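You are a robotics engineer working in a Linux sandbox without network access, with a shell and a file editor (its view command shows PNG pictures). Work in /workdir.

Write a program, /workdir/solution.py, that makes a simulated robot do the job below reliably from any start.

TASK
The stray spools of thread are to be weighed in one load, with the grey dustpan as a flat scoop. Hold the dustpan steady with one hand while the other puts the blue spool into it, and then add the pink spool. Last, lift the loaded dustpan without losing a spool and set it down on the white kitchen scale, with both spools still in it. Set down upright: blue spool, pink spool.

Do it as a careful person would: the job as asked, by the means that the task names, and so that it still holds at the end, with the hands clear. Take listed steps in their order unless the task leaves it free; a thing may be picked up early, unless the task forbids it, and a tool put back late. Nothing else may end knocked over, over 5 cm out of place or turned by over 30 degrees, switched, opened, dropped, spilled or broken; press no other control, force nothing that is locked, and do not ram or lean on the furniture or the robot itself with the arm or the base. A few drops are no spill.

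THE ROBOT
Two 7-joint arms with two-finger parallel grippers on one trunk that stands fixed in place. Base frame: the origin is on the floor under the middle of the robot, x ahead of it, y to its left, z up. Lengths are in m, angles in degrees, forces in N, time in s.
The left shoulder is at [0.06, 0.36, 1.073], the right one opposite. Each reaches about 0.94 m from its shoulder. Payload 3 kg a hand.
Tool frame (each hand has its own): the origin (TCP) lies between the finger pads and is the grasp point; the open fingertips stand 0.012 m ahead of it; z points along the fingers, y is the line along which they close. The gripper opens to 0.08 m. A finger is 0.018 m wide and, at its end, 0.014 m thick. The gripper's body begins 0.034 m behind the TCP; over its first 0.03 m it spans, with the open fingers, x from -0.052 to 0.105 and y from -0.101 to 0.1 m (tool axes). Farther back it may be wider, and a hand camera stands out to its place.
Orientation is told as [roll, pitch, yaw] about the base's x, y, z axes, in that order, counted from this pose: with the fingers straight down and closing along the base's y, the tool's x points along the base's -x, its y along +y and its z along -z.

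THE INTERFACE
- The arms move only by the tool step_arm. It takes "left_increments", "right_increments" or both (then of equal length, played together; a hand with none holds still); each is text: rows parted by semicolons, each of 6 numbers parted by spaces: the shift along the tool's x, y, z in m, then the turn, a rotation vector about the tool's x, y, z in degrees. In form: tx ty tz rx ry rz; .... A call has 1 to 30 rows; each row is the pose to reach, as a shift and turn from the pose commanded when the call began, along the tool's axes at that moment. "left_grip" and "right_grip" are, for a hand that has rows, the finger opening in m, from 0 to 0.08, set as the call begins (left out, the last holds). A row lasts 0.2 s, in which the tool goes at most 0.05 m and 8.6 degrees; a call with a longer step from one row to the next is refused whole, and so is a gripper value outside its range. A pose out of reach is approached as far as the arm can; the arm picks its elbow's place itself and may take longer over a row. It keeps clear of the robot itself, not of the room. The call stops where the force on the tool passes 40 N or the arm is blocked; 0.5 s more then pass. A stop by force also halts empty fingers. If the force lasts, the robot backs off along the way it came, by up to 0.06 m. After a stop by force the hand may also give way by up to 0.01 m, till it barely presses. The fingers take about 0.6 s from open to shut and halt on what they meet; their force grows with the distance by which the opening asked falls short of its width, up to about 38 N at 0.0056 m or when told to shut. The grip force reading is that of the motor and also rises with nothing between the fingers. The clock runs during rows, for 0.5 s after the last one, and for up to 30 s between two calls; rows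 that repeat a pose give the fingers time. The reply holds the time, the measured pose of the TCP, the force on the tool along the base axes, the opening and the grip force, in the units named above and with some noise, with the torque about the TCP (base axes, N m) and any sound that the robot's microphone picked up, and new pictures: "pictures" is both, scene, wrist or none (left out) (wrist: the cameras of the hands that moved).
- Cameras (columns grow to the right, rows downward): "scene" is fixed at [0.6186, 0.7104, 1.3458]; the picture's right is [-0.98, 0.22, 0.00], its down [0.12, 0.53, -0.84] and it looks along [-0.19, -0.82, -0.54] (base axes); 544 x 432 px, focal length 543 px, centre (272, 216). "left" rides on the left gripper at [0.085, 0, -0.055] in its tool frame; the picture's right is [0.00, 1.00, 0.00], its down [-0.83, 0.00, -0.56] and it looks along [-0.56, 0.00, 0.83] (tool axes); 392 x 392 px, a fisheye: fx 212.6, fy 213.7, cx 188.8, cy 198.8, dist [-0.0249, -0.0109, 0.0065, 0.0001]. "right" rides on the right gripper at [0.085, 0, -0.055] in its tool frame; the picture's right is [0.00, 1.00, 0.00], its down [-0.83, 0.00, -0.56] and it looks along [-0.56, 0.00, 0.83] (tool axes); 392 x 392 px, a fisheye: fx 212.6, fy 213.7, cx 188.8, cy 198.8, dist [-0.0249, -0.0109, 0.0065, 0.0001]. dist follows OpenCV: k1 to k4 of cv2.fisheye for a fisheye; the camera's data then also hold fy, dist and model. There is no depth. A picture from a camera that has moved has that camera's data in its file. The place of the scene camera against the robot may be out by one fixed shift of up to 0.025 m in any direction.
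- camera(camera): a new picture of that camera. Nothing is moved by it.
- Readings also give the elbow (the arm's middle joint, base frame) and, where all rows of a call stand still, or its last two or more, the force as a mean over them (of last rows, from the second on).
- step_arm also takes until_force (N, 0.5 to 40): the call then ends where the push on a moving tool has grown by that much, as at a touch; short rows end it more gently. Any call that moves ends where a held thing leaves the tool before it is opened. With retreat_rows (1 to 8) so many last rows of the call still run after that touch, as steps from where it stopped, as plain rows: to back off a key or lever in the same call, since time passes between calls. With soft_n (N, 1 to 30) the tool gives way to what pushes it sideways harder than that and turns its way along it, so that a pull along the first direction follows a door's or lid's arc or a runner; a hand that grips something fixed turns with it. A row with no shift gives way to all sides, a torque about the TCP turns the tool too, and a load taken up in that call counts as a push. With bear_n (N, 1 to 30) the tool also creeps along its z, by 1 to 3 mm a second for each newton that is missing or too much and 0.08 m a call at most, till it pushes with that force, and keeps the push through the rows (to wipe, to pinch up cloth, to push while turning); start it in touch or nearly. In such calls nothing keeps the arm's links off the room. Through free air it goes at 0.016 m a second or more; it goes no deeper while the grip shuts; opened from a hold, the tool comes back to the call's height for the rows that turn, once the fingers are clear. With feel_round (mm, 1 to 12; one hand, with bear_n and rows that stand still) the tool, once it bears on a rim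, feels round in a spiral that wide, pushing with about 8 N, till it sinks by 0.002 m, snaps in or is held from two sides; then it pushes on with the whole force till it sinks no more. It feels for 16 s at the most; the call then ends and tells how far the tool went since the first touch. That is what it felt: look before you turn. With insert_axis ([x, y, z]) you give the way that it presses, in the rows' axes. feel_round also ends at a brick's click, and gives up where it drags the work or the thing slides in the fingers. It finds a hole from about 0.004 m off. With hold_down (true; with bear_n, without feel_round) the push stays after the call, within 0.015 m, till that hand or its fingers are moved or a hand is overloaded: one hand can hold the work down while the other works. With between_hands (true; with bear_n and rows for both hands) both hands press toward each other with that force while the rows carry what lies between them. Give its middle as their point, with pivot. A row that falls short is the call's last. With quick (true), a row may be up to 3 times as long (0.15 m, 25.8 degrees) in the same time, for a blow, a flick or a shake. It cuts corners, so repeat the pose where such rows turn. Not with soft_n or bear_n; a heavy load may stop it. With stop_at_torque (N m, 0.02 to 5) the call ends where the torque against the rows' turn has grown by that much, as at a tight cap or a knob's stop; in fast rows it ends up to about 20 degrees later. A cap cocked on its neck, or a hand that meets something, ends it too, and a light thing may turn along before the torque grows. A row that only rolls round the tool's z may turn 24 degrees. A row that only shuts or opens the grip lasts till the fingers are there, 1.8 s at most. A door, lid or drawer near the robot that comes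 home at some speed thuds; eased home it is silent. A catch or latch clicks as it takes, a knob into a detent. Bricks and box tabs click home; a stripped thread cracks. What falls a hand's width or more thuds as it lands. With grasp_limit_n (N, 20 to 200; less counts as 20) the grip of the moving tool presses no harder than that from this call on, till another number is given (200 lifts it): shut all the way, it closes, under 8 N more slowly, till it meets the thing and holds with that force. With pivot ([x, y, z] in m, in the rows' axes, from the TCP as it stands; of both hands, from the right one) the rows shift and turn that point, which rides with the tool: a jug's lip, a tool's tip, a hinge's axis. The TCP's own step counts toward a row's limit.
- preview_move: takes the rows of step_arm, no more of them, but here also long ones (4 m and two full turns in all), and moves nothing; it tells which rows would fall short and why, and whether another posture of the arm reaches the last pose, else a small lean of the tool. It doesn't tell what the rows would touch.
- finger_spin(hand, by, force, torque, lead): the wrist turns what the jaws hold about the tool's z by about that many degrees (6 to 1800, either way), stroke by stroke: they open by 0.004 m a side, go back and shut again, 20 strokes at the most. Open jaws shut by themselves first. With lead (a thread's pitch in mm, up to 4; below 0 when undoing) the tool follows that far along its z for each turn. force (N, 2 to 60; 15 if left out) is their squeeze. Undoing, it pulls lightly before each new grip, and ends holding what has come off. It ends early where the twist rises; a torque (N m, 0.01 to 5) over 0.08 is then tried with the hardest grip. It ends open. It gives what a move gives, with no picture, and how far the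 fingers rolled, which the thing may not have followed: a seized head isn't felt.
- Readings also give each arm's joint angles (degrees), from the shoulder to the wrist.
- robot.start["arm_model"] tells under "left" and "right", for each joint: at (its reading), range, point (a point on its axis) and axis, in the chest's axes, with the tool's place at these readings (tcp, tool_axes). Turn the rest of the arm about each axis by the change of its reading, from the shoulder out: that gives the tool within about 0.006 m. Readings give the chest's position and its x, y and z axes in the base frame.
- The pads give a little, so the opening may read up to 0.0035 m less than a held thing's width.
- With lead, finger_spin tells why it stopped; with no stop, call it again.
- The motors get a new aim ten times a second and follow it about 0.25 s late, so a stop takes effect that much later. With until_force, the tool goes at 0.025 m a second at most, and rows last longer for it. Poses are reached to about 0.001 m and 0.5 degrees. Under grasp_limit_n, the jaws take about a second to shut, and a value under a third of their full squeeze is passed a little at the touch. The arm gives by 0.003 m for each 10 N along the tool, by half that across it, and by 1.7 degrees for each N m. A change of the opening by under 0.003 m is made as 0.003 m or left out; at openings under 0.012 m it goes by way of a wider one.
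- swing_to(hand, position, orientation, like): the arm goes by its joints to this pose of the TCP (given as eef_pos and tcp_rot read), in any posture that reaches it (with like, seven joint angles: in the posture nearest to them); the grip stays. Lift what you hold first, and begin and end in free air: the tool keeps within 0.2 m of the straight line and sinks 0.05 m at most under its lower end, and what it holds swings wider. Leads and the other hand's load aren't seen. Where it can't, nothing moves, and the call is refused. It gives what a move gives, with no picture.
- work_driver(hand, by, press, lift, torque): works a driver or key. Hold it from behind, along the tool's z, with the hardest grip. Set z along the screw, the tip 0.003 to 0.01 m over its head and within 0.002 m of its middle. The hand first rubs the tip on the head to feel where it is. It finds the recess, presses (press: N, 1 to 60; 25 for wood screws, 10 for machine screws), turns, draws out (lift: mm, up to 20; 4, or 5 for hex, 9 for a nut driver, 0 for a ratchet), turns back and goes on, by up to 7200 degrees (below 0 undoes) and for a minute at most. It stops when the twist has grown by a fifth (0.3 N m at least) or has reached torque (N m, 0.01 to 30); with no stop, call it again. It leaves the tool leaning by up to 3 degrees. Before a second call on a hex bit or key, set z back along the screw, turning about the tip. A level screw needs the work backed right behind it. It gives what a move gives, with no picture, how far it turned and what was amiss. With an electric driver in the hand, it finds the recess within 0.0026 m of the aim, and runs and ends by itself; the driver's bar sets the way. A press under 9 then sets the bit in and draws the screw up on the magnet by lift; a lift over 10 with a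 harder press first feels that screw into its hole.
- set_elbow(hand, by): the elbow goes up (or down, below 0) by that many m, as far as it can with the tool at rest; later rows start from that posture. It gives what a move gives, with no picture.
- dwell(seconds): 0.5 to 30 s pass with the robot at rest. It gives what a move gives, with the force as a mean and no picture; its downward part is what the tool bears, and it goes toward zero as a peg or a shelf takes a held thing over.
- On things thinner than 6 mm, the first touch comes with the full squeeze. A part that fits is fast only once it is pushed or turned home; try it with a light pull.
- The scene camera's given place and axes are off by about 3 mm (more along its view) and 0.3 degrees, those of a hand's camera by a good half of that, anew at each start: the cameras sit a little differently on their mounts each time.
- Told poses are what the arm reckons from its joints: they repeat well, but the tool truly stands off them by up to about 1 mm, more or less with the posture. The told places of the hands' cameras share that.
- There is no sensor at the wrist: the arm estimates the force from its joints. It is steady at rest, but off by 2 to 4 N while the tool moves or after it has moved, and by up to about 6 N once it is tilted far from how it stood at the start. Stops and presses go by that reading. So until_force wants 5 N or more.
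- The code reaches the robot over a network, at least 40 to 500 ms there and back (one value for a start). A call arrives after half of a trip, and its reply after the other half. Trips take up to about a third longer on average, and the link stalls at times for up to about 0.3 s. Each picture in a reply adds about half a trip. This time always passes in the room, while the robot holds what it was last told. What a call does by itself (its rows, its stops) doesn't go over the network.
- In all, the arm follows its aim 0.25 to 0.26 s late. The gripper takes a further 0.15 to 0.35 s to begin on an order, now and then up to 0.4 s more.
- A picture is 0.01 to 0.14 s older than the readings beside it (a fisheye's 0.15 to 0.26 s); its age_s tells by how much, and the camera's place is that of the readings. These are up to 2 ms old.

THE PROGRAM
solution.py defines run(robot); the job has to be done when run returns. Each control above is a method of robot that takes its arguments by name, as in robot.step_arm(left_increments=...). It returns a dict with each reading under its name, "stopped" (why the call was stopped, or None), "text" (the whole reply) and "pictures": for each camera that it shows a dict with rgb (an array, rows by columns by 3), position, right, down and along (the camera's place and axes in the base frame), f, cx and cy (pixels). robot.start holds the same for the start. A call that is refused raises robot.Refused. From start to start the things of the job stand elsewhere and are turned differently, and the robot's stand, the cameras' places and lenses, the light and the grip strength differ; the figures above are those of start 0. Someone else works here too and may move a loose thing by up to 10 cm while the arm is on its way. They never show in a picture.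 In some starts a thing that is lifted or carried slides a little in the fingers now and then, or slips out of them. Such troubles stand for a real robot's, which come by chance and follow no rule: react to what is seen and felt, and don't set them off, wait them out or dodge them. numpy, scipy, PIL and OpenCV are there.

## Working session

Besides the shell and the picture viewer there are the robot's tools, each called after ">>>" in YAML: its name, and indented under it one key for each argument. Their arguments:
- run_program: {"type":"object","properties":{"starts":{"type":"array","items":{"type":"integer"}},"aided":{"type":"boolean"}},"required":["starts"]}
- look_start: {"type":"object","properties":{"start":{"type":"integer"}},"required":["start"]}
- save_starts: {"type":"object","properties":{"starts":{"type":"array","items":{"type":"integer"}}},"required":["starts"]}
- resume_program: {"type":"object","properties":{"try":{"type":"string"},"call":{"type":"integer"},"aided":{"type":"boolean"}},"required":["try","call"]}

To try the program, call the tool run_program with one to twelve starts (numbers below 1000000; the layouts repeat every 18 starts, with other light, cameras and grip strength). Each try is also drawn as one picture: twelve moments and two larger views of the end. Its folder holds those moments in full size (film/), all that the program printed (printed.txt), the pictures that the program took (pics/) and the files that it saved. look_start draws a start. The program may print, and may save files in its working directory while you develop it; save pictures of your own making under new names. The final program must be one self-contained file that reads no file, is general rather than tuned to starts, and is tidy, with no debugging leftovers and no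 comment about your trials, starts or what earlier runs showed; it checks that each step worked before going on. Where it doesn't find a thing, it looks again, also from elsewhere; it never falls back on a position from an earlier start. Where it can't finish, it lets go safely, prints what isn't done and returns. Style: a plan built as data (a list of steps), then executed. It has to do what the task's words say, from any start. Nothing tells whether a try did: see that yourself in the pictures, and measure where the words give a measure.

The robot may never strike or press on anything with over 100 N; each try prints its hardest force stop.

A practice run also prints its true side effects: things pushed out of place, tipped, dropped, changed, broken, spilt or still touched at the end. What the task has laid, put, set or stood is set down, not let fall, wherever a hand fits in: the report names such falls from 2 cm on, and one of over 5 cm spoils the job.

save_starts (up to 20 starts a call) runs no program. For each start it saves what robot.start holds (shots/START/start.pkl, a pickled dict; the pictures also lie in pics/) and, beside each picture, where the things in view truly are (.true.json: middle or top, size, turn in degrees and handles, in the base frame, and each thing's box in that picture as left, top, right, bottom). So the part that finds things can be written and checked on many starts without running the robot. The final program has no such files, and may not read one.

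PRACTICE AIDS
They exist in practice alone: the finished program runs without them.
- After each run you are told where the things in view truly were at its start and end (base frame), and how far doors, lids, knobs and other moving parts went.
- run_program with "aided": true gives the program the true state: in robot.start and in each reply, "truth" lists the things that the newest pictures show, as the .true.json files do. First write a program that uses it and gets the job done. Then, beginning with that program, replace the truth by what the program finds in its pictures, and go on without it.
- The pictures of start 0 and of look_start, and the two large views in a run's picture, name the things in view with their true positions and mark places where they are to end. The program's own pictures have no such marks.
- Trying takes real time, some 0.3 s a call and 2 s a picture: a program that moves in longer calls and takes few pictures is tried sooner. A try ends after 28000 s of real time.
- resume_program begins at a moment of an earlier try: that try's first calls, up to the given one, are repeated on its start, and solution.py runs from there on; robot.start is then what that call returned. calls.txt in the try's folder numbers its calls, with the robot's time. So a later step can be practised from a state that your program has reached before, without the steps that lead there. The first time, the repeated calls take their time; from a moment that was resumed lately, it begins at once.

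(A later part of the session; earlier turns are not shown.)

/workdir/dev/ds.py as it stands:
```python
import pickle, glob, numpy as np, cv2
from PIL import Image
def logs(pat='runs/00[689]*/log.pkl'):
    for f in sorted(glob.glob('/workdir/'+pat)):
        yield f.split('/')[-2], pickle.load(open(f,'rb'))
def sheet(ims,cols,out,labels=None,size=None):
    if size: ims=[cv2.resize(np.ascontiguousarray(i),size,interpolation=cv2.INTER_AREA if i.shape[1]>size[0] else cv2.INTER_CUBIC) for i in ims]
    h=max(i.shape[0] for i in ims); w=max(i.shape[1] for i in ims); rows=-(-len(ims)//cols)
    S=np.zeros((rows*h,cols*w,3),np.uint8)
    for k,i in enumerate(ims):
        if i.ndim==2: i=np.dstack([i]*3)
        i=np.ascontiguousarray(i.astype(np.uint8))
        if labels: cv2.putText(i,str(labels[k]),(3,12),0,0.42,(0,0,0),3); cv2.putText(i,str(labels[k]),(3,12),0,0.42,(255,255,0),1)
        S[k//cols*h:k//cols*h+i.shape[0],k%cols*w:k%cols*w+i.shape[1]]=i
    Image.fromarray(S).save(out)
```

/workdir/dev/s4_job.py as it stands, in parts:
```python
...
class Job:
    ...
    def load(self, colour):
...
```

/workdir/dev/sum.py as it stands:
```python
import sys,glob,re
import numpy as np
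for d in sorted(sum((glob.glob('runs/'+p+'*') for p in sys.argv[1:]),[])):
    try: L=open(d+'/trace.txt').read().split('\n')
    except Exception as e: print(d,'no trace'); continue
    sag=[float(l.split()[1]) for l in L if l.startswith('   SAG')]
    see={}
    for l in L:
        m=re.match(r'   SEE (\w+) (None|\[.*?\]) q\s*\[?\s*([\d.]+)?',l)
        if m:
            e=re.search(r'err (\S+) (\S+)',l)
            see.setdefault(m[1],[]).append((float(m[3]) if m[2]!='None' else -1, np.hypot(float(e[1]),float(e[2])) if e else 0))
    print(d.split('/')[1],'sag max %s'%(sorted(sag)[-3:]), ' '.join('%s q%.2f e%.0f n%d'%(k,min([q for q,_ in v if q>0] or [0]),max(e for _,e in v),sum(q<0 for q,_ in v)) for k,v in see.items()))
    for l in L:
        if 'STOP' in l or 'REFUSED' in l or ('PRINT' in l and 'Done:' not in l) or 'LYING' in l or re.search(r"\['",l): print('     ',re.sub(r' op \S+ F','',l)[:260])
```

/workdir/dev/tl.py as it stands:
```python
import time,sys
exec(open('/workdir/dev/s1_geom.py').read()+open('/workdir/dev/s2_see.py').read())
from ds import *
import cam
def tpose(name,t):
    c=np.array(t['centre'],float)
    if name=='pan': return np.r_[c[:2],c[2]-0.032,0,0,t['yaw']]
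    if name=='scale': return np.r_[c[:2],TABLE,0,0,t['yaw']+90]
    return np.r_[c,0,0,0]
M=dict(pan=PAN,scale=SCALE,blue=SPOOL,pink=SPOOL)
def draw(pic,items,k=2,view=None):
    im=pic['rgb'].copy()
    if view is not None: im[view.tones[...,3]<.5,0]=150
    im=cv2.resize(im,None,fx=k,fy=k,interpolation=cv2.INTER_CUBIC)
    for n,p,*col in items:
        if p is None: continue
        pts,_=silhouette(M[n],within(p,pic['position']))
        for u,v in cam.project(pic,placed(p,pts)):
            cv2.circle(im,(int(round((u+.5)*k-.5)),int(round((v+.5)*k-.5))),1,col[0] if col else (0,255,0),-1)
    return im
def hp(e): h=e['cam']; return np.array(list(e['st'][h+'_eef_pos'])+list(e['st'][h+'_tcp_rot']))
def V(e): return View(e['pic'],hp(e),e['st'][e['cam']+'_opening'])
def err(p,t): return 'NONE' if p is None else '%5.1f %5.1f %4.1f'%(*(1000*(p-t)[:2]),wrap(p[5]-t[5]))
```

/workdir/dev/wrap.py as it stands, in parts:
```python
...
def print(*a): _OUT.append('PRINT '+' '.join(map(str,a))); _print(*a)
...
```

>>> run_program:
  starts: [18,20,21,23,25,27,29,31,32,33,35,37]
  aided: true

```text
start 18: the program ran to its end; ended at 167 s after 106 calls; force stops 0; side effects: none; picture: runs/016_start18/film.png
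truly, at the start (base frame, m): dustpan middle [0.461, 0.139, 0.772], turned -100.0 degrees; thread spool middle [0.522, -0.195, 0.761], turned -81.0 degrees; dustpan top [0.454, 0.102, 0.745], turned -100.0 degrees; thread spool middle [0.508, -0.309, 0.761], turned -24.0 degrees; kitchen scale pan top [0.763, -0.22, 0.758], turned -90.0 degrees; flat poly bag middle [0.822, 0.081, 0.742], its own corners [[0.636, 0.204, 0.744], [0.645, -0.055, 0.747], [1.018, -0.043, 0.74], [1.009, 0.217, 0.741]], 100% lying open; kitchen scale tare button middle [0.663, -0.285, 0.759], slid to -0.0 (shut 0.0, open 0.002); lint roller middle [0.721, 0.473, 0.763], turned -69.0 degrees; kitchen scale middle [0.745, -0.22, 0.749], turned -90.0 degrees
truly, at the end (base frame, m): dustpan middle [0.742, -0.154, 0.79], turned -50.0 degrees; thread spool middle [0.816, -0.176, 0.783], turned -41.0 degrees; dustpan top [0.766, -0.182, 0.763], turned -50.0 degrees; thread spool middle [0.756, -0.23, 0.783], turned 76.0 degrees; kitchen scale pan top [0.763, -0.22, 0.758], turned -90.0 degrees; kitchen scale tare button middle [0.663, -0.285, 0.759], slid to -0.0 (shut 0.0, open 0.002); kitchen scale middle [0.745, -0.22, 0.749], turned -90.0 degrees; lot card middle [0.935, -0.18, 0.741], turned -93.0 degrees; lint roller middle [0.721, 0.473, 0.763], turned -69.0 degrees; flat poly bag middle [0.822, 0.081, 0.742], its own corners [[0.636, 0.204, 0.744], [0.645, -0.055, 0.747], [1.018, -0.043, 0.74], [1.009, 0.217, 0.74]], 100% lying open; ink pad middle [1.025, -0.335, 0.748], turned -90.0 degrees
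truly, parts that move: kitchen scale tare button slides from 0 (shut) to 2 (open) mm: -0 at the start, -0 to -0 on the way, -0 at the end; sticky roll turns from 0 (shut) to 360 (open) degrees: -0 at the start, -0 to -0 on the way, -0 at the end
Done: the dustpan is on the scale with both spools upright in it.

start 20: the program ran to its end; ended at 162 s after 101 calls; force stops 0; side effects: none; picture: runs/016_start20/film.png
truly, at the start (base frame, m): dustpan middle [0.48, 0.258, 0.772], turned -90.0 degrees; thread spool middle [0.468, -0.03, 0.761], turned 57.0 degrees; dustpan top [0.48, 0.22, 0.745], turned -90.0 degrees; thread spool middle [0.49, -0.223, 0.761], turned -109.0 degrees; kitchen scale pan top [0.763, -0.22, 0.758], turned -90.0 degrees; kitchen scale tare button middle [0.663, -0.285, 0.759], slid to -0.0 (shut 0.0, open 0.002); kitchen scale middle [0.745, -0.22, 0.749], turned -90.0 degrees; flat poly bag middle [0.822, 0.08, 0.742], its own corners [[0.636, 0.204, 0.744], [0.645, -0.055, 0.747], [1.018, -0.043, 0.74], [1.009, 0.217, 0.741]], 100% lying open; lint roller middle [0.722, 0.473, 0.763], turned -69.0 degrees
truly, at the end (base frame, m): dustpan middle [0.742, -0.154, 0.79], turned -45.0 degrees; thread spool middle [0.818, -0.171, 0.783], turned 110.0 degrees; dustpan top [0.769, -0.181, 0.763], turned -45.0 degrees; thread spool middle [0.761, -0.228, 0.783], turned -23.0 degrees; kitchen scale pan top [0.763, -0.22, 0.758], turned -90.0 degrees; kitchen scale tare button middle [0.663, -0.285, 0.759], slid to -0.0 (shut 0.0, open 0.002); kitchen scale middle [0.745, -0.22, 0.749], turned -90.0 degrees; lot card middle [0.935, -0.18, 0.741], turned -93.0 degrees; lint roller middle [0.722, 0.473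, 0.763], turned -69.0 degrees; flat poly bag middle [0.822, 0.08, 0.742], its own corners [[0.636, 0.204, 0.744], [0.645, -0.055, 0.747], [1.018, -0.043, 0.74], [1.009, 0.217, 0.74]], 100% lying open; ink pad middle [1.025, -0.335, 0.748], turned -90.0 degrees
truly, parts that move: kitchen scale tare button slides from 0 (shut) to 2 (open) mm: -0 at the start, -0 to -0 on the way, -0 at the end; sticky roll turns from 0 (shut) to 360 (open) degrees: -0 at the start, -0 to -0 on the way, -0 at the end
Done: the dustpan is on the scale with both spools upright in it.

start 21: the program ran to its end; ended at 180 s after 112 calls; force stops 0; side effects: none; picture: runs/016_start21/film.png
truly, at the start (base frame, m): dustpan middle [0.48, 0.258, 0.772], turned -90.0 degrees; thread spool middle [0.471, -0.249, 0.761], turned 109.0 degrees; dustpan top [0.48, 0.22, 0.745], turned -90.0 degrees; thread spool middle [0.383, -0.092, 0.761], turned -165.0 degrees; kitchen scale pan top [0.763, -0.22, 0.758], turned -90.0 degrees; kitchen scale tare button middle [0.663, -0.285, 0.759], slid to -0.0 (shut 0.0, open 0.002); kitchen scale middle [0.745, -0.22, 0.749], turned -90.0 degrees; lint roller middle [0.722, 0.473, 0.763], turned -69.0 degrees; flat poly bag middle [0.822, 0.08, 0.742], its own corners [[0.636, 0.204, 0.744], [0.645, -0.055, 0.747], [1.018, -0.043, 0.74], [1.009, 0.217, 0.741]], 100% lying open; sticky roll middle [0.802, 0.503, 0.763], turned to -0.0 degrees (shut 0.0, open 360.0); lot card middle [0.935, -0.18, 0.741], turned -93.0 degrees; ink pad middle [1.025, -0.335, 0.748], turned -90.0 degrees
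truly, at the end (base frame, m): dustpan middle [0.742, -0.154, 0.79], turned -44.0 degrees; thread spool middle [0.818, -0.17, 0.783], turned -165.0 degrees; dustpan top [0.769, -0.181, 0.763], turned -44.0 degrees; thread spool middle [0.764, -0.23, 0.783], turned 170.0 degrees; kitchen scale pan top [0.763, -0.22, 0.758], turned -90.0 degrees; kitchen scale tare button middle [0.663, -0.285, 0.759], slid to -0.0 (shut 0.0, open 0.002); kitchen scale middle [0.745, -0.22, 0.749], turned -90.0 degrees; lot card middle [0.935, -0.18, 0.741], turned -93.0 degrees; lint roller middle [0.722, 0.473, 0.763], turned -69.0 degrees; flat poly bag middle [0.822, 0.08, 0.742], its own corners [[0.636, 0.204, 0.744], [0.645, -0.055, 0.747], [1.018, -0.043, 0.74], [1.009, 0.217, 0.74]], 100% lying open; ink pad middle [1.025, -0.335, 0.748], turned -90.0 degrees
truly, parts that move: kitchen scale tare button slides from 0 (shut) to 2 (open) mm: -0 at the start, -0 to -0 on the way, -0 at the end; sticky roll turns from 0 (shut) to 360 (open) degrees: -0 at the start, -0 to -0 on the way, -0 at the end
Done: the dustpan is on the scale with both spools upright in it.

start 23: the program ran to its end; ended at 159 s after 108 calls; force stops 0; side effects: none; picture: runs/016_start23/film.png
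truly, at the start (base frame, m): dustpan middle [0.4, 0.344, 0.772], turned -92.0 degrees; thread spool middle [0.392, 0.115, 0.761], turned 155.0 degrees; dustpan top [0.399, 0.306, 0.745], turned -92.0 degrees; thread spool middle [0.556, -0.044, 0.761], turned 9.0 degrees; kitchen scale pan top [0.713, -0.27, 0.758], turned -90.0 degrees; lint roller middle [0.672, 0.423, 0.763], turned -69.0 degrees; kitchen scale tare button middle [0.613, -0.335, 0.759], slid to -0.0 (shut 0.0, open 0.002); kitchen scale middle [0.695, -0.27, 0.749], turned -90.0 degrees; flat poly bag middle [0.772, 0.03, 0.742], its own corners [[0.586, 0.154, 0.744], [0.595, -0.105, 0.747], [0.968, -0.093, 0.74], [0.959, 0.167, 0.741]], 100% lying open; sticky roll middle [0.752, 0.453, 0.763], turned to -0.0 degrees (shut 0.0, open 360.0)
truly, at the end (base frame, m): dustpan middle [0.696, -0.205, 0.79], turned -50.0 degrees; thread spool middle [0.771, -0.229, 0.783], turned -154.0 degrees; dustpan top [0.721, -0.234, 0.763], turned -50.0 degrees; thread spool middle [0.71, -0.28, 0.783], turned 80.0 degrees; kitchen scale pan top [0.713, -0.27, 0.758], turned -90.0 degrees; kitchen scale tare button middle [0.613, -0.335, 0.759], slid to -0.0 (shut 0.0, open 0.002); kitchen scale middle [0.695, -0.27, 0.749], turned -90.0 degrees; lint roller middle [0.672, 0.423, 0.763], turned -69.0 degrees; lot card middle [0.885, -0.23, 0.741], turned -93.0 degrees; flat poly bag middle [0.772, 0.03, 0.742], its own corners [[0.586, 0.154, 0.744], [0.595, -0.105, 0.747], [0.968, -0.093, 0.74], [0.959, 0.167, 0.74]], 100% lying open; sticky roll middle [0.752, 0.453, 0.763], turned to -0.0 degrees (shut 0.0, open 360.0); ink pad middle [0.975, -0.385, 0.748], turned -90.0 degrees
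truly, parts that move: kitchen scale tare button slides from 0 (shut) to 2 (open) mm: -0 at the start, -0 to -0 on the way, -0 at the end; sticky roll turns from 0 (shut) to 360 (open) degrees: -0 at the start, -0 to -0 on the way, -0 at the end
Done: the dustpan is on the scale with both spools upright in it.

start 25: the program ran to its end; ended at 195 s after 112 calls; force stops 0; side effects: none; picture: runs/016_start25/film.png
truly, at the start (base frame, m): dustpan middle [0.48, 0.258, 0.772], turned -90.0 degrees; thread spool middle [0.458, -0.016, 0.761], turned 2.0 degrees; dustpan top [0.48, 0.22, 0.745], turned -90.0 degrees; thread spool middle [0.553, -0.291, 0.761], turned 24.0 degrees; kitchen scale pan top [0.763, -0.22, 0.758], turned -90.0 degrees; kitchen scale tare button middle [0.663, -0.285, 0.759], slid to -0.0 (shut 0.0, open 0.002); kitchen scale middle [0.745, -0.22, 0.749], turned -90.0 degrees; flat poly bag middle [0.822, 0.08, 0.742], its own corners [[0.636, 0.204, 0.744], [0.645, -0.055, 0.747], [1.018, -0.043, 0.74], [1.009, 0.217, 0.741]], 100% lying open; lot card middle [0.935, -0.18, 0.741], turned -93.0 degrees; lint roller middle [0.722, 0.473, 0.763], turned -69.0 degrees
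truly, at the end (base frame, m): dustpan middle [0.74, -0.158, 0.79], turned -40.0 degrees; thread spool middle [0.765, -0.229, 0.783], turned 73.0 degrees; dustpan top [0.769, -0.182, 0.763], turned -40.0 degrees; thread spool middle [0.817, -0.169, 0.783], turned 124.0 degrees; kitchen scale pan top [0.763, -0.22, 0.758], turned -90.0 degrees; kitchen scale tare button middle [0.663, -0.285, 0.759], slid to -0.0 (shut 0.0, open 0.002); kitchen scale middle [0.745, -0.22, 0.749], turned -90.0 degrees; lot card middle [0.935, -0.18, 0.741], turned -93.0 degrees; lint roller middle [0.722, 0.473, 0.763], turned -69.0 degrees; flat poly bag middle [0.822, 0.08, 0.742], its own corners [[0.636, 0.204, 0.744], [0.645, -0.055, 0.747], [1.018, -0.043, 0.74], [1.009, 0.217, 0.74]], 100% lying open; ink pad middle [1.025, -0.335, 0.748], turned -90.0 degrees
truly, parts that move: kitchen scale tare button slides from 0 (shut) to 2 (open) mm: -0 at the start, -0 to -0 on the way, -0 at the end; sticky roll turns from 0 (shut) to 360 (open) degrees: -0 at the start, -0 to -0 on the way, -0 at the end
Done: the dustpan is on the scale with both spools upright in it.

start 27: the program ran to its end; ended at 168 s after 111 calls; force stops 0; side effects: none; picture: runs/016_start27/film.png
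truly, at the start (base frame, m): dustpan middle [0.38, 0.308, 0.772], turned -90.0 degrees; thread spool middle [0.409, -0.077, 0.761], turned 60.0 degrees; dustpan top [0.38, 0.27, 0.745], turned -90.0 degrees; thread spool middle [0.365, -0.215, 0.761], turned 156.0 degrees; kitchen scale pan top [0.663, -0.17, 0.758], turned -90.0 degrees; kitchen scale tare button middle [0.563, -0.235, 0.759], slid to -0.0 (shut 0.0, open 0.002); kitchen scale middle [0.645, -0.17, 0.749], turned -90.0 degrees; flat poly bag middle [0.723, 0.13, 0.742], its own corners [[0.536, 0.254, 0.744], [0.545, -0.005, 0.747], [0.918, 0.007, 0.74], [0.909, 0.267, 0.741]], 100% lying open; lint roller middle [0.622, 0.523, 0.763], turned -69.0 degrees; lot card middle [0.835, -0.13, 0.741], turned -93.0 degrees
truly, at the end (base frame, m): dustpan middle [0.638, -0.169, 0.79], turned -5.0 degrees; thread spool middle [0.707, -0.135, 0.783], turned 165.0 degrees; dustpan top [0.676, -0.172, 0.763], turned -5.0 degrees; thread spool middle [0.702, -0.214, 0.783], turned -79.0 degrees; kitchen scale pan top [0.663, -0.17, 0.758], turned -90.0 degrees; kitchen scale tare button middle [0.563, -0.235, 0.759], slid to -0.0 (shut 0.0, open 0.002); kitchen scale middle [0.645, -0.17, 0.749], turned -90.0 degrees; lint roller middle [0.622, 0.523, 0.763], turned -69.0 degrees; lot card middle [0.835, -0.13, 0.741], turned -93.0 degrees; sticky roll middle [0.702, 0.553, 0.763], turned to -0.0 degrees (shut 0.0, open 360.0); flat poly bag middle [0.723, 0.13, 0.742], its own corners [[0.536, 0.254, 0.744], [0.545, -0.005, 0.747], [0.918, 0.007, 0.74], [0.909, 0.267, 0.741]], 100% lying open; ink pad middle [0.925, -0.285, 0.748], turned -90.0 degrees
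truly, parts that move: kitchen scale tare button slides from 0 (shut) to 2 (open) mm: -0 at the start, -0 to -0 on the way, -0 at the end; sticky roll turns from 0 (shut) to 360 (open) degrees: -0 at the start, -0 to -0 on the way, -0 at the end
Done: the dustpan is on the scale with both spools upright in it.

start 29: the program ran to its end; ended at 155 s after 108 calls; force stops 0; side effects: none; picture: runs/016_start29/film.png
truly, at the start (base frame, m): dustpan middle [0.385, 0.229, 0.772], turned -89.0 degrees; thread spool middle [0.496, -0.118, 0.761], turned -112.0 degrees; dustpan top [0.386, 0.191, 0.745], turned -89.0 degrees; thread spool middle [0.547, -0.011, 0.761], turned 90.0 degrees; kitchen scale pan top [0.713, -0.22, 0.758], turned -90.0 degrees; kitchen scale tare button middle [0.613, -0.285, 0.759], slid to -0.0 (shut 0.0, open 0.002); lint roller middle [0.671, 0.473, 0.763], turned -69.0 degrees; kitchen scale middle [0.695, -0.22, 0.749], turned -90.0 degrees; sticky roll middle [0.751, 0.503, 0.763], turned to -0.0 degrees (shut 0.0, open 360.0); flat poly bag middle [0.772, 0.081, 0.742], its own corners [[0.586, 0.204, 0.744], [0.595, -0.055, 0.747], [0.968, -0.043, 0.74], [0.959, 0.217, 0.741]], 100% lying open
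truly, at the end (base frame, m): dustpan middle [0.69, -0.196, 0.79], turned -5.0 degrees; thread spool middle [0.763, -0.159, 0.783], turned 22.0 degrees; dustpan top [0.727, -0.199, 0.763], turned -5.0 degrees; thread spool middle [0.756, -0.239, 0.783], turned -156.0 degrees; kitchen scale pan top [0.713, -0.22, 0.758], turned -90.0 degrees; kitchen scale tare button middle [0.613, -0.285, 0.759], slid to -0.0 (shut 0.0, open 0.002); kitchen scale middle [0.695, -0.22, 0.749], turned -90.0 degrees; lint roller middle [0.671, 0.473, 0.763], turned -69.0 degrees; lot card middle [0.885, -0.18, 0.741], turned -93.0 degrees; flat poly bag middle [0.772, 0.081, 0.742], its own corners [[0.586, 0.204, 0.744], [0.595, -0.055, 0.747], [0.968, -0.043, 0.74], [0.959, 0.217, 0.741]], 100% lying open; ink pad middle [0.975, -0.335, 0.748], turned -90.0 degrees; sticky roll middle [0.751, 0.503, 0.763], turned to -0.0 degrees (shut 0.0, open 360.0)
truly, parts that move: kitchen scale tare button slides from 0 (shut) to 2 (open) mm: -0 at the start, -0 to -0 on the way, -0 at the end; sticky roll turns from 0 (shut) to 360 (open) degrees: -0 at the start, -0 to -0 on the way, -0 at the end
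Done: the dustpan is on the scale with both spools upright in it.

start 31: the program ran to its end; ended at 157 s after 105 calls; force stops 0; side effects: none; picture: runs/016_start31/film.png
truly, at the start (base frame, m): dustpan middle [0.433, 0.094, 0.772], turned -90.0 degrees; thread spool middle [0.371, -0.296, 0.761], turned -77.0 degrees; dustpan top [0.433, 0.056, 0.745], turned -90.0 degrees; thread spool middle [0.429, -0.186, 0.761], turned -168.0 degrees; kitchen scale pan top [0.713, -0.27, 0.758], turned -90.0 degrees; flat poly bag middle [0.772, 0.031, 0.742], its own corners [[0.586, 0.154, 0.744], [0.595, -0.105, 0.747], [0.968, -0.093, 0.74], [0.959, 0.167, 0.741]], 100% lying open; kitchen scale tare button middle [0.613, -0.335, 0.759], slid to -0.0 (shut 0.0, open 0.002); kitchen scale middle [0.695, -0.27, 0.749], turned -90.0 degrees; lint roller middle [0.671, 0.423, 0.763], turned -69.0 degrees
truly, at the end (base frame, m): dustpan middle [0.691, -0.212, 0.79], turned -40.0 degrees; thread spool middle [0.771, -0.221, 0.783], turned -7.0 degrees; dustpan top [0.72, -0.236, 0.763], turned -40.0 degrees; thread spool middle [0.718, -0.283, 0.783], turned -98.0 degrees; kitchen scale pan top [0.713, -0.27, 0.758], turned -90.0 degrees; kitchen scale tare button middle [0.613, -0.335, 0.759], slid to -0.0 (shut 0.0, open 0.002); kitchen scale middle [0.695, -0.27, 0.749], turned -90.0 degrees; lint roller middle [0.671, 0.423, 0.763], turned -69.0 degrees; lot card middle [0.885, -0.23, 0.741], turned -93.0 degrees; flat poly bag middle [0.772, 0.031, 0.742], its own corners [[0.586, 0.154, 0.744], [0.595, -0.105, 0.747], [0.968, -0.093, 0.74], [0.959, 0.167, 0.74]], 100% lying open; sticky roll middle [0.751, 0.453, 0.763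], turned to -0.0 degrees (shut 0.0, open 360.0); ink pad middle [0.975, -0.385, 0.748], turned -90.0 degrees
truly, parts that move: kitchen scale tare button slides from 0 (shut) to 2 (open) mm: -0 at the start, -0 to -0 on the way, -0 at the end; sticky roll turns from 0 (shut) to 360 (open) degrees: -0 at the start, -0 to -0 on the way, -0 at the end
Done: the dustpan is on the scale with both spools upright in it.

start 32: the program ran to its end; ended at 168 s after 109 calls; force stops 0; side effects: none; picture: runs/016_start32/film.png
truly, at the start (base frame, m): dustpan middle [0.43, 0.258, 0.772], turned -90.0 degrees; thread spool middle [0.548, 0.011, 0.761], turned 77.0 degrees; dustpan top [0.43, 0.22, 0.745], turned -90.0 degrees; thread spool middle [0.393, -0.245, 0.761], turned -23.0 degrees; kitchen scale pan top [0.713, -0.22, 0.758], turned -90.0 degrees; kitchen scale tare button middle [0.613, -0.285, 0.759], slid to -0.0 (shut 0.0, open 0.002); kitchen scale middle [0.695, -0.22, 0.749], turned -90.0 degrees; lint roller middle [0.672, 0.473, 0.763], turned -69.0 degrees; sticky roll middle [0.752, 0.503, 0.763], turned to -0.0 degrees (shut 0.0, open 360.0); lot card middle [0.885, -0.18, 0.741], turned -93.0 degrees; flat poly bag middle [0.772, 0.08, 0.742], its own corners [[0.586, 0.204, 0.744], [0.595, -0.055, 0.747], [0.968, -0.043, 0.74], [0.959, 0.217, 0.741]], 100% lying open
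truly, at the end (base frame, m): dustpan middle [0.687, -0.203, 0.79], turned -5.0 degrees; thread spool middle [0.757, -0.165, 0.783], turned -177.0 degrees; dustpan top [0.725, -0.206, 0.763], turned -5.0 degrees; thread spool middle [0.751, -0.245, 0.783], turned 94.0 degrees; kitchen scale pan top [0.713, -0.22, 0.758], turned -90.0 degrees; kitchen scale tare button middle [0.613, -0.285, 0.759], slid to -0.0 (shut 0.0, open 0.002); kitchen scale middle [0.695, -0.22, 0.749], turned -90.0 degrees; lint roller middle [0.672, 0.473, 0.763], turned -69.0 degrees; lot card middle [0.885, -0.18, 0.741], turned -93.0 degrees; flat poly bag middle [0.772, 0.08, 0.742], its own corners [[0.586, 0.204, 0.744], [0.595, -0.055, 0.747], [0.968, -0.043, 0.74], [0.959, 0.217, 0.74]], 100% lying open; sticky roll middle [0.752, 0.503, 0.763], turned to -0.0 degrees (shut 0.0, open 360.0); ink pad middle [0.975, -0.335, 0.748], turned -90.0 degrees
truly, parts that move: kitchen scale tare button slides from 0 (shut) to 2 (open) mm: -0 at the start, -0 to -0 on the way, -0 at the end; sticky roll turns from 0 (shut) to 360 (open) degrees: -0 at the start, -0 to -0 on the way, -0 at the end
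Done: the dustpan is on the scale with both spools upright in it.

start 33: the program ran to its end; ended at 174 s after 108 calls; force stops 0; side effects: none; picture: runs/016_start33/film.png
truly, at the start (base frame, m): dustpan middle [0.43, 0.308, 0.772], turned -90.0 degrees; thread spool middle [0.375, -0.056, 0.761], turned -38.0 degrees; dustpan top [0.43, 0.27, 0.745], turned -90.0 degrees; thread spool middle [0.524, -0.067, 0.761], turned -164.0 degrees; kitchen scale pan top [0.713, -0.17, 0.758], turned -90.0 degrees; kitchen scale tare button middle [0.613, -0.235, 0.759], slid to -0.0 (shut 0.0, open 0.002); kitchen scale middle [0.695, -0.17, 0.749], turned -90.0 degrees; lint roller middle [0.671, 0.523, 0.763], turned -69.0 degrees; flat poly bag middle [0.772, 0.131, 0.742], its own corners [[0.586, 0.254, 0.744], [0.595, -0.005, 0.747], [0.968, 0.007, 0.74], [0.959, 0.267, 0.741]], 100% lying open
truly, at the end (base frame, m): dustpan middle [0.687, -0.167, 0.79], turned -5.0 degrees; thread spool middle [0.757, -0.132, 0.783], turned -2.0 degrees; dustpan top [0.725, -0.17, 0.763], turned -5.0 degrees; thread spool middle [0.75, -0.212, 0.783], turned -79.0 degrees; kitchen scale pan top [0.713, -0.17, 0.758], turned -90.0 degrees; kitchen scale tare button middle [0.613, -0.235, 0.759], slid to -0.0 (shut 0.0, open 0.002); kitchen scale middle [0.695, -0.17, 0.749], turned -90.0 degrees; lot card middle [0.885, -0.13, 0.741], turned -93.0 degrees; lint roller middle [0.671, 0.523, 0.763], turned -69.0 degrees; flat poly bag middle [0.772, 0.131, 0.742], its own corners [[0.586, 0.254, 0.744], [0.595, -0.005, 0.747], [0.968, 0.007, 0.74], [0.959, 0.267, 0.741]], 100% lying open; ink pad middle [0.975, -0.285, 0.748], turned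 -90.0 degrees; sticky roll middle [0.751, 0.553, 0.763], turned to -0.0 degrees (shut 0.0, open 360.0)
truly, parts that move: kitchen scale tare button slides from 0 (shut) to 2 (open) mm: -0 at the start, -0 to -0 on the way, -0 at the end; sticky roll turns from 0 (shut) to 360 (open) degrees: -0 at the start, -0 to -0 on the way, -0 at the end
Done: the dustpan is on the scale with both spools upright in it.

start 35: the program ran to its end; ended at 189 s after 125 calls; force stops 0; side effects: none; picture: runs/016_start35/film.png
truly, at the start (base frame, m): dustpan middle [0.43, 0.308, 0.772], turned -90.0 degrees; thread spool middle [0.434, -0.003, 0.761], turned -144.0 degrees; dustpan top [0.43, 0.27, 0.745], turned -90.0 degrees; thread spool middle [0.473, -0.206, 0.761], turned -26.0 degrees; kitchen scale pan top [0.713, -0.17, 0.758], turned -90.0 degrees; kitchen scale tare button middle [0.613, -0.235, 0.759], slid to -0.0 (shut 0.0, open 0.002); flat poly bag middle [0.773, 0.13, 0.742], its own corners [[0.586, 0.254, 0.744], [0.595, -0.005, 0.747], [0.968, 0.007, 0.74], [0.959, 0.267, 0.741]], 100% lying open; lint roller middle [0.672, 0.523, 0.763], turned -69.0 degrees; kitchen scale middle [0.695, -0.17, 0.749], turned -90.0 degrees; sticky roll middle [0.752, 0.553, 0.763], turned to -0.0 degrees (shut 0.0, open 360.0)
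truly, at the end (base frame, m): dustpan middle [0.688, -0.171, 0.79], turned -5.0 degrees; thread spool middle [0.757, -0.137, 0.783], turned -49.0 degrees; dustpan top [0.726, -0.175, 0.763], turned -5.0 degrees; thread spool middle [0.748, -0.215, 0.783], turned 98.0 degrees; kitchen scale pan top [0.713, -0.17, 0.758], turned -90.0 degrees; kitchen scale tare button middle [0.613, -0.235, 0.759], slid to -0.0 (shut 0.0, open 0.002); kitchen scale middle [0.695, -0.17, 0.749], turned -90.0 degrees; lot card middle [0.885, -0.13, 0.741], turned -93.0 degrees; lint roller middle [0.672, 0.523, 0.763], turned -69.0 degrees; flat poly bag middle [0.772, 0.13, 0.742], its own corners [[0.586, 0.254, 0.744], [0.595, -0.005, 0.747], [0.968, 0.007, 0.74], [0.959, 0.267, 0.74]], 100% lying open; ink pad middle [0.975, -0.285, 0.748], turned -90.0 degrees; sticky roll middle [0.752, 0.553, 0.763], turned to -0.0 degrees (shut 0.0, open 360.0)
truly, parts that move: kitchen scale tare button slides from 0 (shut) to 2 (open) mm: -0 at the start, -0 to -0 on the way, -0 at the end; sticky roll turns from 0 (shut) to 360 (open) degrees: -0 at the start, -0 to -0 on the way, -0 at the end
The dustpan slid in the fingers; gripping it anew.
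The dustpan slid in the fingers; gripping it anew.
Done: the dustpan is on the scale with both spools upright in it.

start 37: the program ran to its end; ended at 170 s after 111 calls; force stops 0; side effects: none; picture: runs/016_start37/film.png
truly, at the start (base frame, m): dustpan middle [0.383, 0.324, 0.772], turned -89.0 degrees; thread spool middle [0.45, -0.178, 0.761], turned -48.0 degrees; dustpan top [0.384, 0.286, 0.745], turned -89.0 degrees; thread spool middle [0.34, -0.008, 0.761], turned -179.0 degrees; kitchen scale pan top [0.713, -0.17, 0.758], turned -90.0 degrees; kitchen scale middle [0.695, -0.17, 0.749], turned -90.0 degrees; kitchen scale tare button middle [0.613, -0.235, 0.759], slid to -0.0 (shut 0.0, open 0.002); lot card middle [0.885, -0.13, 0.741], turned -93.0 degrees; flat poly bag middle [0.772, 0.131, 0.742], its own corners [[0.586, 0.254, 0.744], [0.595, -0.005, 0.747], [0.968, 0.007, 0.74], [0.959, 0.267, 0.741]], 100% lying open; lint roller middle [0.671, 0.523, 0.763], turned -69.0 degrees; ink pad middle [0.975, -0.285, 0.748], turned -90.0 degrees; lid middle [1.015, -0.06, 0.796], turned -90.0 degrees; sticky roll middle [0.751, 0.553, 0.763], turned to -0.0 degrees (shut 0.0, open 360.0); rubber stamp middle [1.015, -0.175, 0.779], turned -82.0 degrees; button tub middle [1.015, -0.06, 0.769], turned -90.0 degrees
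truly, at the end (base frame, m): dustpan middle [0.687, -0.168, 0.79], turned -5.0 degrees; thread spool middle [0.754, -0.133, 0.783], turned 61.0 degrees; dustpan top [0.725, -0.172, 0.763], turned -5.0 degrees; thread spool middle [0.751, -0.213, 0.783], turned -160.0 degrees; kitchen scale pan top [0.713, -0.17, 0.758], turned -90.0 degrees; kitchen scale tare button middle [0.613, -0.235, 0.759], slid to -0.0 (shut 0.0, open 0.002); kitchen scale middle [0.695, -0.17, 0.749], turned -90.0 degrees; lot card middle [0.885, -0.13, 0.741], turned -93.0 degrees; lint roller middle [0.671, 0.523, 0.763], turned -69.0 degrees; flat poly bag middle [0.772, 0.131, 0.742], its own corners [[0.586, 0.254, 0.744], [0.595, -0.005, 0.747], [0.968, 0.007, 0.74], [0.959, 0.267, 0.741]], 100% lying open; ink pad middle [0.975, -0.285, 0.748], turned -90.0 degrees; sticky roll middle [0.751, 0.553, 0.763], turned to -0.0 degrees (shut 0.0, open 360.0)
truly, parts that move: kitchen scale tare button slides from 0 (shut) to 2 (open) mm: -0 at the start, -0 to -0 on the way, -0 at the end; sticky roll turns from 0 (shut) to 360 (open) degrees: -0 at the start, -0 to -0 on the way, -0 at the end
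Done: the dustpan is on the scale with both spools upright in it.
```

```bash
cd /workdir; python dev/sum.py 016 | cut -c1-150; grep -E "SAG|PRINT|move_pan/feel|GOAL|close_on" runs/016_start35/trace.txt | cut -c1-170
```

```text
016_start18 sag max [0.003, 0.0032, 0.0035] pan q0.76 e7 n0 scale q0.61 e3 n0 blue q0.46 e2 n0 pink q0.38 e1 n0
      34 t=55.7 load/feel/move r [0.4848, 0.0671, 0.7742] [0.0, -0.3, 79.6] [1.7, 1.2, -0.4] q [43, 37, 2, 114, -2, 29, -33] STOP stopped in row 8 (ri
016_start20 sag max [0.0029, 0.003, 0.0039] pan q0.77 e4 n0 scale q0.65 e5 n0 blue q0.53 e3 n0 pink q0.46 e3 n0
016_start21 sag max [0.0059, 0.0063, 0.0063] pan q0.78 e18 n0 scale q0.65 e3 n0 blue q0.34 e3 n0 pink q0.56 e2 n0
016_start23 sag max [0.0041, 0.005, 0.005] pan q0.80 e4 n0 scale q0.65 e4 n0 blue q0.54 e5 n0 pink q0.48 e4 n0
016_start25 sag max [0.0015, 0.0016, 0.0032] pan q0.67 e30 n0 scale q0.59 e4 n0 blue q0.39 e3 n0 pink q0.49 e4 n0
016_start27 sag max [0.0069, 0.0075, 0.0082] pan q0.82 e5 n0 scale q0.47 e4 n0 blue q0.57 e3 n0 pink q0.46 e3 n1
016_start29 sag max [0.0029, 0.003, 0.0034] pan q0.81 e6 n0 scale q0.43 e3 n0 blue q0.51 e5 n0 pink q0.45 e4 n0
016_start31 sag max [0.0033, 0.0035, 0.0053] pan q0.77 e3 n0 scale q0.62 e3 n0 blue q0.40 e4 n1 pink q0.45 e3 n0
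016_start32 sag max [0.0039, 0.004, 0.0046] pan q0.77 e6 n0 scale q0.46 e5 n0 blue q0.38 e6 n0 pink q0.43 e5 n1
016_start33 sag max [0.0026, 0.0027, 0.0028] pan q0.81 e5 n0 scale q0.44 e2 n0 blue q0.47 e2 n0 pink q0.41 e2 n0
016_start35 sag max [0.0071, 0.0251, 0.0251] pan q0.72 e4 n0 scale q0.51 e3 n0 blue q0.46 e3 n0 pink q0.44 e5 n0
      PRINT The dustpan slid in the fingers; gripping it anew.
      69 t=120.8 weigh/move_pan/feel/move l [0.4384, 0.3304, 0.7914] [0.0, -3.7, -86.4] [-0.2, 0.7, -1.0] q [27, 14, -16, 156, 37, 12, -112] STOP stop
      PRINT The dustpan slid in the fingers; gripping it anew.
016_start37 sag max [0.0058, 0.006, 0.0064] pan q0.76 e4 n0 scale q0.49 e2 n0 blue q0.44 e4 n0 pink q0.52 e3 n0
      28 t=52.3 load/feel/move r [0.4243, 0.2574, 0.774] [-0.1, -0.2, 91.4] [0.3, -1.0, 1.0] q [51, 53, 11, 83, -12, 45, -26] STOP stopped in row 8 (r
      44 t=80.9 load/feel/move r [0.3431, 0.2555, 0.7741] [0.0, -0.3, 91.1] [-0.2, -0.9, 0.4] q [72, 47, -8, 95, 9, 38, -31] STOP stopped in row 8 (ri
13 t=21.9 hold_pan/close_on/grip l [0.429, 0.451, 0.79] [0.0, -15.1, -90.4] op 0.0220 F [0.7, 0.9, 0.0] q [2, 14, -15, 152, 47, 25, -148]  
24 t=37.6 load/close_on/grip r [0.4341, -0.0037, 0.7643] [-0.1, -0.3, 79.8] op 0.0167 F [2.5, -2.1, -0.6] q [41, 29, 2, 132, -3, 18, -34]  
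40 t=65.2 load/close_on/grip r [0.4718, -0.2074, 0.7646] [-0.2, 0.0, 49.6] op 0.0168 F [2.9, 1.0, 1.5] q [20, 23, 0, 147, -2, 11, -28]  
55 t=99.1 weigh/move_pan/grip_to_lift/close_on/grip l [0.4298, 0.3558, 0.7727] [0.1, -2.8, -90.1] op 0.0220 F [1.2, -0.6, -0.1] q [20, 17, -11, 156, 43, 9, -123]  
   SCALE_GOAL [0.6873, -0.1682, 0.758, 0.0, 0.0, -5.0] 
   SAG 0.0008 ([0.43, 0.301, 0.815], 0)
   SAG 0.0251 ([0.442, 0.278, 0.808], 7)
61 t=108.0 weigh/move_pan/feel/move l [0.4384, 0.3334, 0.774] [-0.1, -3.0, -86.5] op 0.0220 F [0.5, 0.2, -0.4] q [22, 17, -11, 155, 40, 10, -115]  
PRINT The dustpan slid in the fingers; gripping it anew.
65 t=114.5 weigh/move_pan/grip_to_lift/close_on/grip l [0.4385, 0.3298, 0.7728] [0.2, -2.8, -86.5] op 0.0220 F [-0.3, -0.6, 0.5] q [24, 18, -12, 155, 43, 9, -116]  
   SCALE_GOAL [0.6873, -0.1682, 0.758, 0.0, 0.0, -5.0] 
   SAG 0.0251 ([0.442, 0.276, 0.795], 1)
69 t=120.8 weigh/move_pan/feel/move l [0.4384, 0.3304, 0.7914] [0.0, -3.7, -86.4] op 0.0218 F [-0.2, 0.7, -1.0] q [27, 14, -16, 156, 37, 12, -112] STOP stopped in row 8 (
PRINT The dustpan slid in the fingers; gripping it anew.
73 t=126.9 weigh/move_pan/grip_to_lift/close_on/grip l [0.4384, 0.3269, 0.7735] [0.0, -3.0, -86.5] op 0.0220 F [0.6, -0.1, -0.4] q [24, 17, -11, 155, 41, 10, -114]  
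   SCALE_GOAL [0.6873, -0.1682, 0.758, 0.0, 0.0, -5.0] 
   SAG 0.0065 ([0.442, 0.273, 0.813], 0)
   SAG 0.0057 ([0.454, 0.25, 0.814], 0)
   SAG 0.001 ([0.465, 0.23, 0.814], 0)
   SAG 0.005 ([0.477, 0.209, 0.814], 0)
   SAG 0.002 ([0.489, 0.187, 0.814], 0)
   SAG 0.0028 ([0.5, 0.167, 0.814], 0)
   SAG 0.0026 ([0.513, 0.146, 0.815], 0)
   SAG 0.0042 ([0.524, 0.124, 0.814], 0)
   SAG 0.0036 ([0.536, 0.104, 0.813], 1)
   SAG 0.0046 ([0.547, 0.082, 0.814], 0)
   SAG 0.0053 ([0.559, 0.061, 0.814], 0)
   SAG 0.0047 ([0.571, 0.041, 0.814], 1)
   SAG 0.0043 ([0.582, 0.019, 0.814], 0)
   SAG 0.0045 ([0.594, -0.002, 0.814], 1)
   SAG 0.0047 ([0.605, -0.022, 0.815], 1)
   SAG 0.0048 ([0.617, -0.044, 0.814], 0)
   SAG 0.0059 ([0.628, -0.064, 0.814], 1)
   SAG 0.0065 ([0.641, -0.086, 0.814], 1)
   SAG 0.0052 ([0.652, -0.107, 0.814], 1)
   SAG 0.0071 ([0.663, -0.127, 0.814], 1)
   SAG 0.0053 ([0.676, -0.148, 0.815], 0)
   SAG 0.0048 ([0.686, -0.171, 0.814], 1)
119 t=176.8 weigh/move_pan/feel/move l [0.6331, -0.1643, 0.7911] [0.0, -3.5, -5.2] op 0.0220 F [-0.5, -0.9, 0.4] q [60, 66, -28, 62, 28, 55, 26]  
PRINT Done: the dustpan is on the scale with both spools upright in it.
```

```bash
cd /workdir && cat > dev/weak.py <<'EOF'
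import sys,glob,re
import numpy as np
for d in sorted(sum((glob.glob('runs/'+p+'*') for p in sys.argv[1:]),[])):
    last=''
    for l in open(d+'/trace.txt'):
        if 'LOOK#' in l: last=l.strip()
        m=re.match(r'   SEE (\w+) (None|\[.*?\]) q\s*\[?\s*([\d.]+)?',l)
        if not m: continue
        e=re.search(r'err (\S+) (\S+)',l); e=np.hypot(float(e[1]),float(e[2])) if e else 0
        if m[2]=='None' and 'survey' in last: continue
        if m[2]=='None' or e>6.5 or (m[1] in('blue','pink') and float(m[3])<0.42) or (m[1]=='pan' and float(m[3])<.72): print(d[5:],last.split(None,1)[1][:60],re.sub(r'\[.*?\] q','q',l.strip(),1))
EOF
python dev/weak.py 014 016
```

```text
014_start10 LOOK#35 right load/approach/look SEE blue q 0.65  err -4.8 4.7 tilt 0
014_start12 LOOK#13 right load/approach/look SEE blue q 0.37  err 1.0 2.3 tilt 0
014_start16 LOOK#10 right load/look_into_pan/look SEE pan q [0.7  0.89] err 1.3 -1.0 yaw -0.4 tilt 0
016_start18 LOOK#3 left hold_pan/straddle_handle/approach/look SEE pan q [0.81 0.74] err -3.4 5.6 yaw -0.7 tilt 0
016_start18 LOOK#4 left hold_pan/straddle_handle/approach/look SEE pan q [0.82 0.73] err -3.5 5.6 yaw -0.8 tilt 0
016_start18 LOOK#37 right weigh/look_at_scale/look SEE pink q 0.38  err -1.4 0.2 tilt 0
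016_start21 LOOK#1 right survey/look SEE blue q 0.34  err -1.6 -2.6 tilt 0
016_start21 LOOK#3 left hold_pan/straddle_handle/approach/look SEE pan q [0.78 0.83] err 3.4 -17.3 yaw 0.2 tilt 0
016_start25 LOOK#3 left hold_pan/straddle_handle/approach/look SEE pan q [0.95 0.84] err -5.3 -29.2 yaw 0.2 tilt 0
016_start25 LOOK#8 right hold_pan/look_into_pan/look SEE pan q [0.7 0.9] err 1.8 0.1 yaw -0.3 tilt 0
016_start25 LOOK#9 right load/approach/look SEE blue q 0.39  err 0.6 -1.0 tilt 0
016_start25 LOOK#12 right load/look_into_pan/look SEE pan q [0.67 0.88] err 1.1 0.5 yaw -0.2 tilt 0
016_start25 LOOK#16 right load/look_into_pan/look SEE pan q [0.68 0.89] err 1.1 0.6 yaw -0.3 tilt 0
016_start25 LOOK#40 right weigh/look_at_scale/look SEE pan q [0.69 0.97] err 0.1 -4.0 yaw 0.1 tilt 0
016_start31 LOOK#7 right load/approach/look SEE blue q 0.40  err 0.3 3.1 tilt 0
016_start32 LOOK#7 right load/approach/look SEE blue q 0.38  err 1.5 -2.2 tilt 0
016_start33 LOOK#13 right load/look_into_pan/look SEE pink q 0.41  err -1.4 0.5 tilt 0
016_start33 LOOK#39 right weigh/look_at_scale/look SEE pink q 0.41  err -0.4 0.4 tilt 0/workdir/dev/weak.py:11: DeprecationWarning: 'count' is passed as positional argument
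  if m[2]=='None' or e>6.5 or (m[1] in('blue','pink') and float(m[3])<0.42) or (m[1]=='pan' and float(m[3])<.72): print(d[5:],last.split(None,1)[1][:60],re.sub(r'\[.*?\] q','q',l.strip(),1))
```

```bash
cd /workdir && sed -i "s/l.strip(),1))/l.strip(),count=1))/" dev/weak.py && cat > dev/t10.py <<'EOF'
import sys; sys.path.insert(0,'dev')
from tl import *
ims=[];lab=[]
for a in sys.argv[1:]:
    r,i=a.split(':'); e=pickle.load(open(glob.glob('runs/'+r+'/log.pkl')[0],'rb'))[int(i)]
    ims.append(e['pic']['rgb']); lab.append(a)
sheet(ims,min(4,len(ims)),'tmp/a.png',lab)
EOF
python dev/t10.py 016_start25:12 016_start25:40 016_start18:37 016_start33:13 016_start25:9 016_start32:7 016_start18:4 014_start10:35
```

```text
(no output)
```

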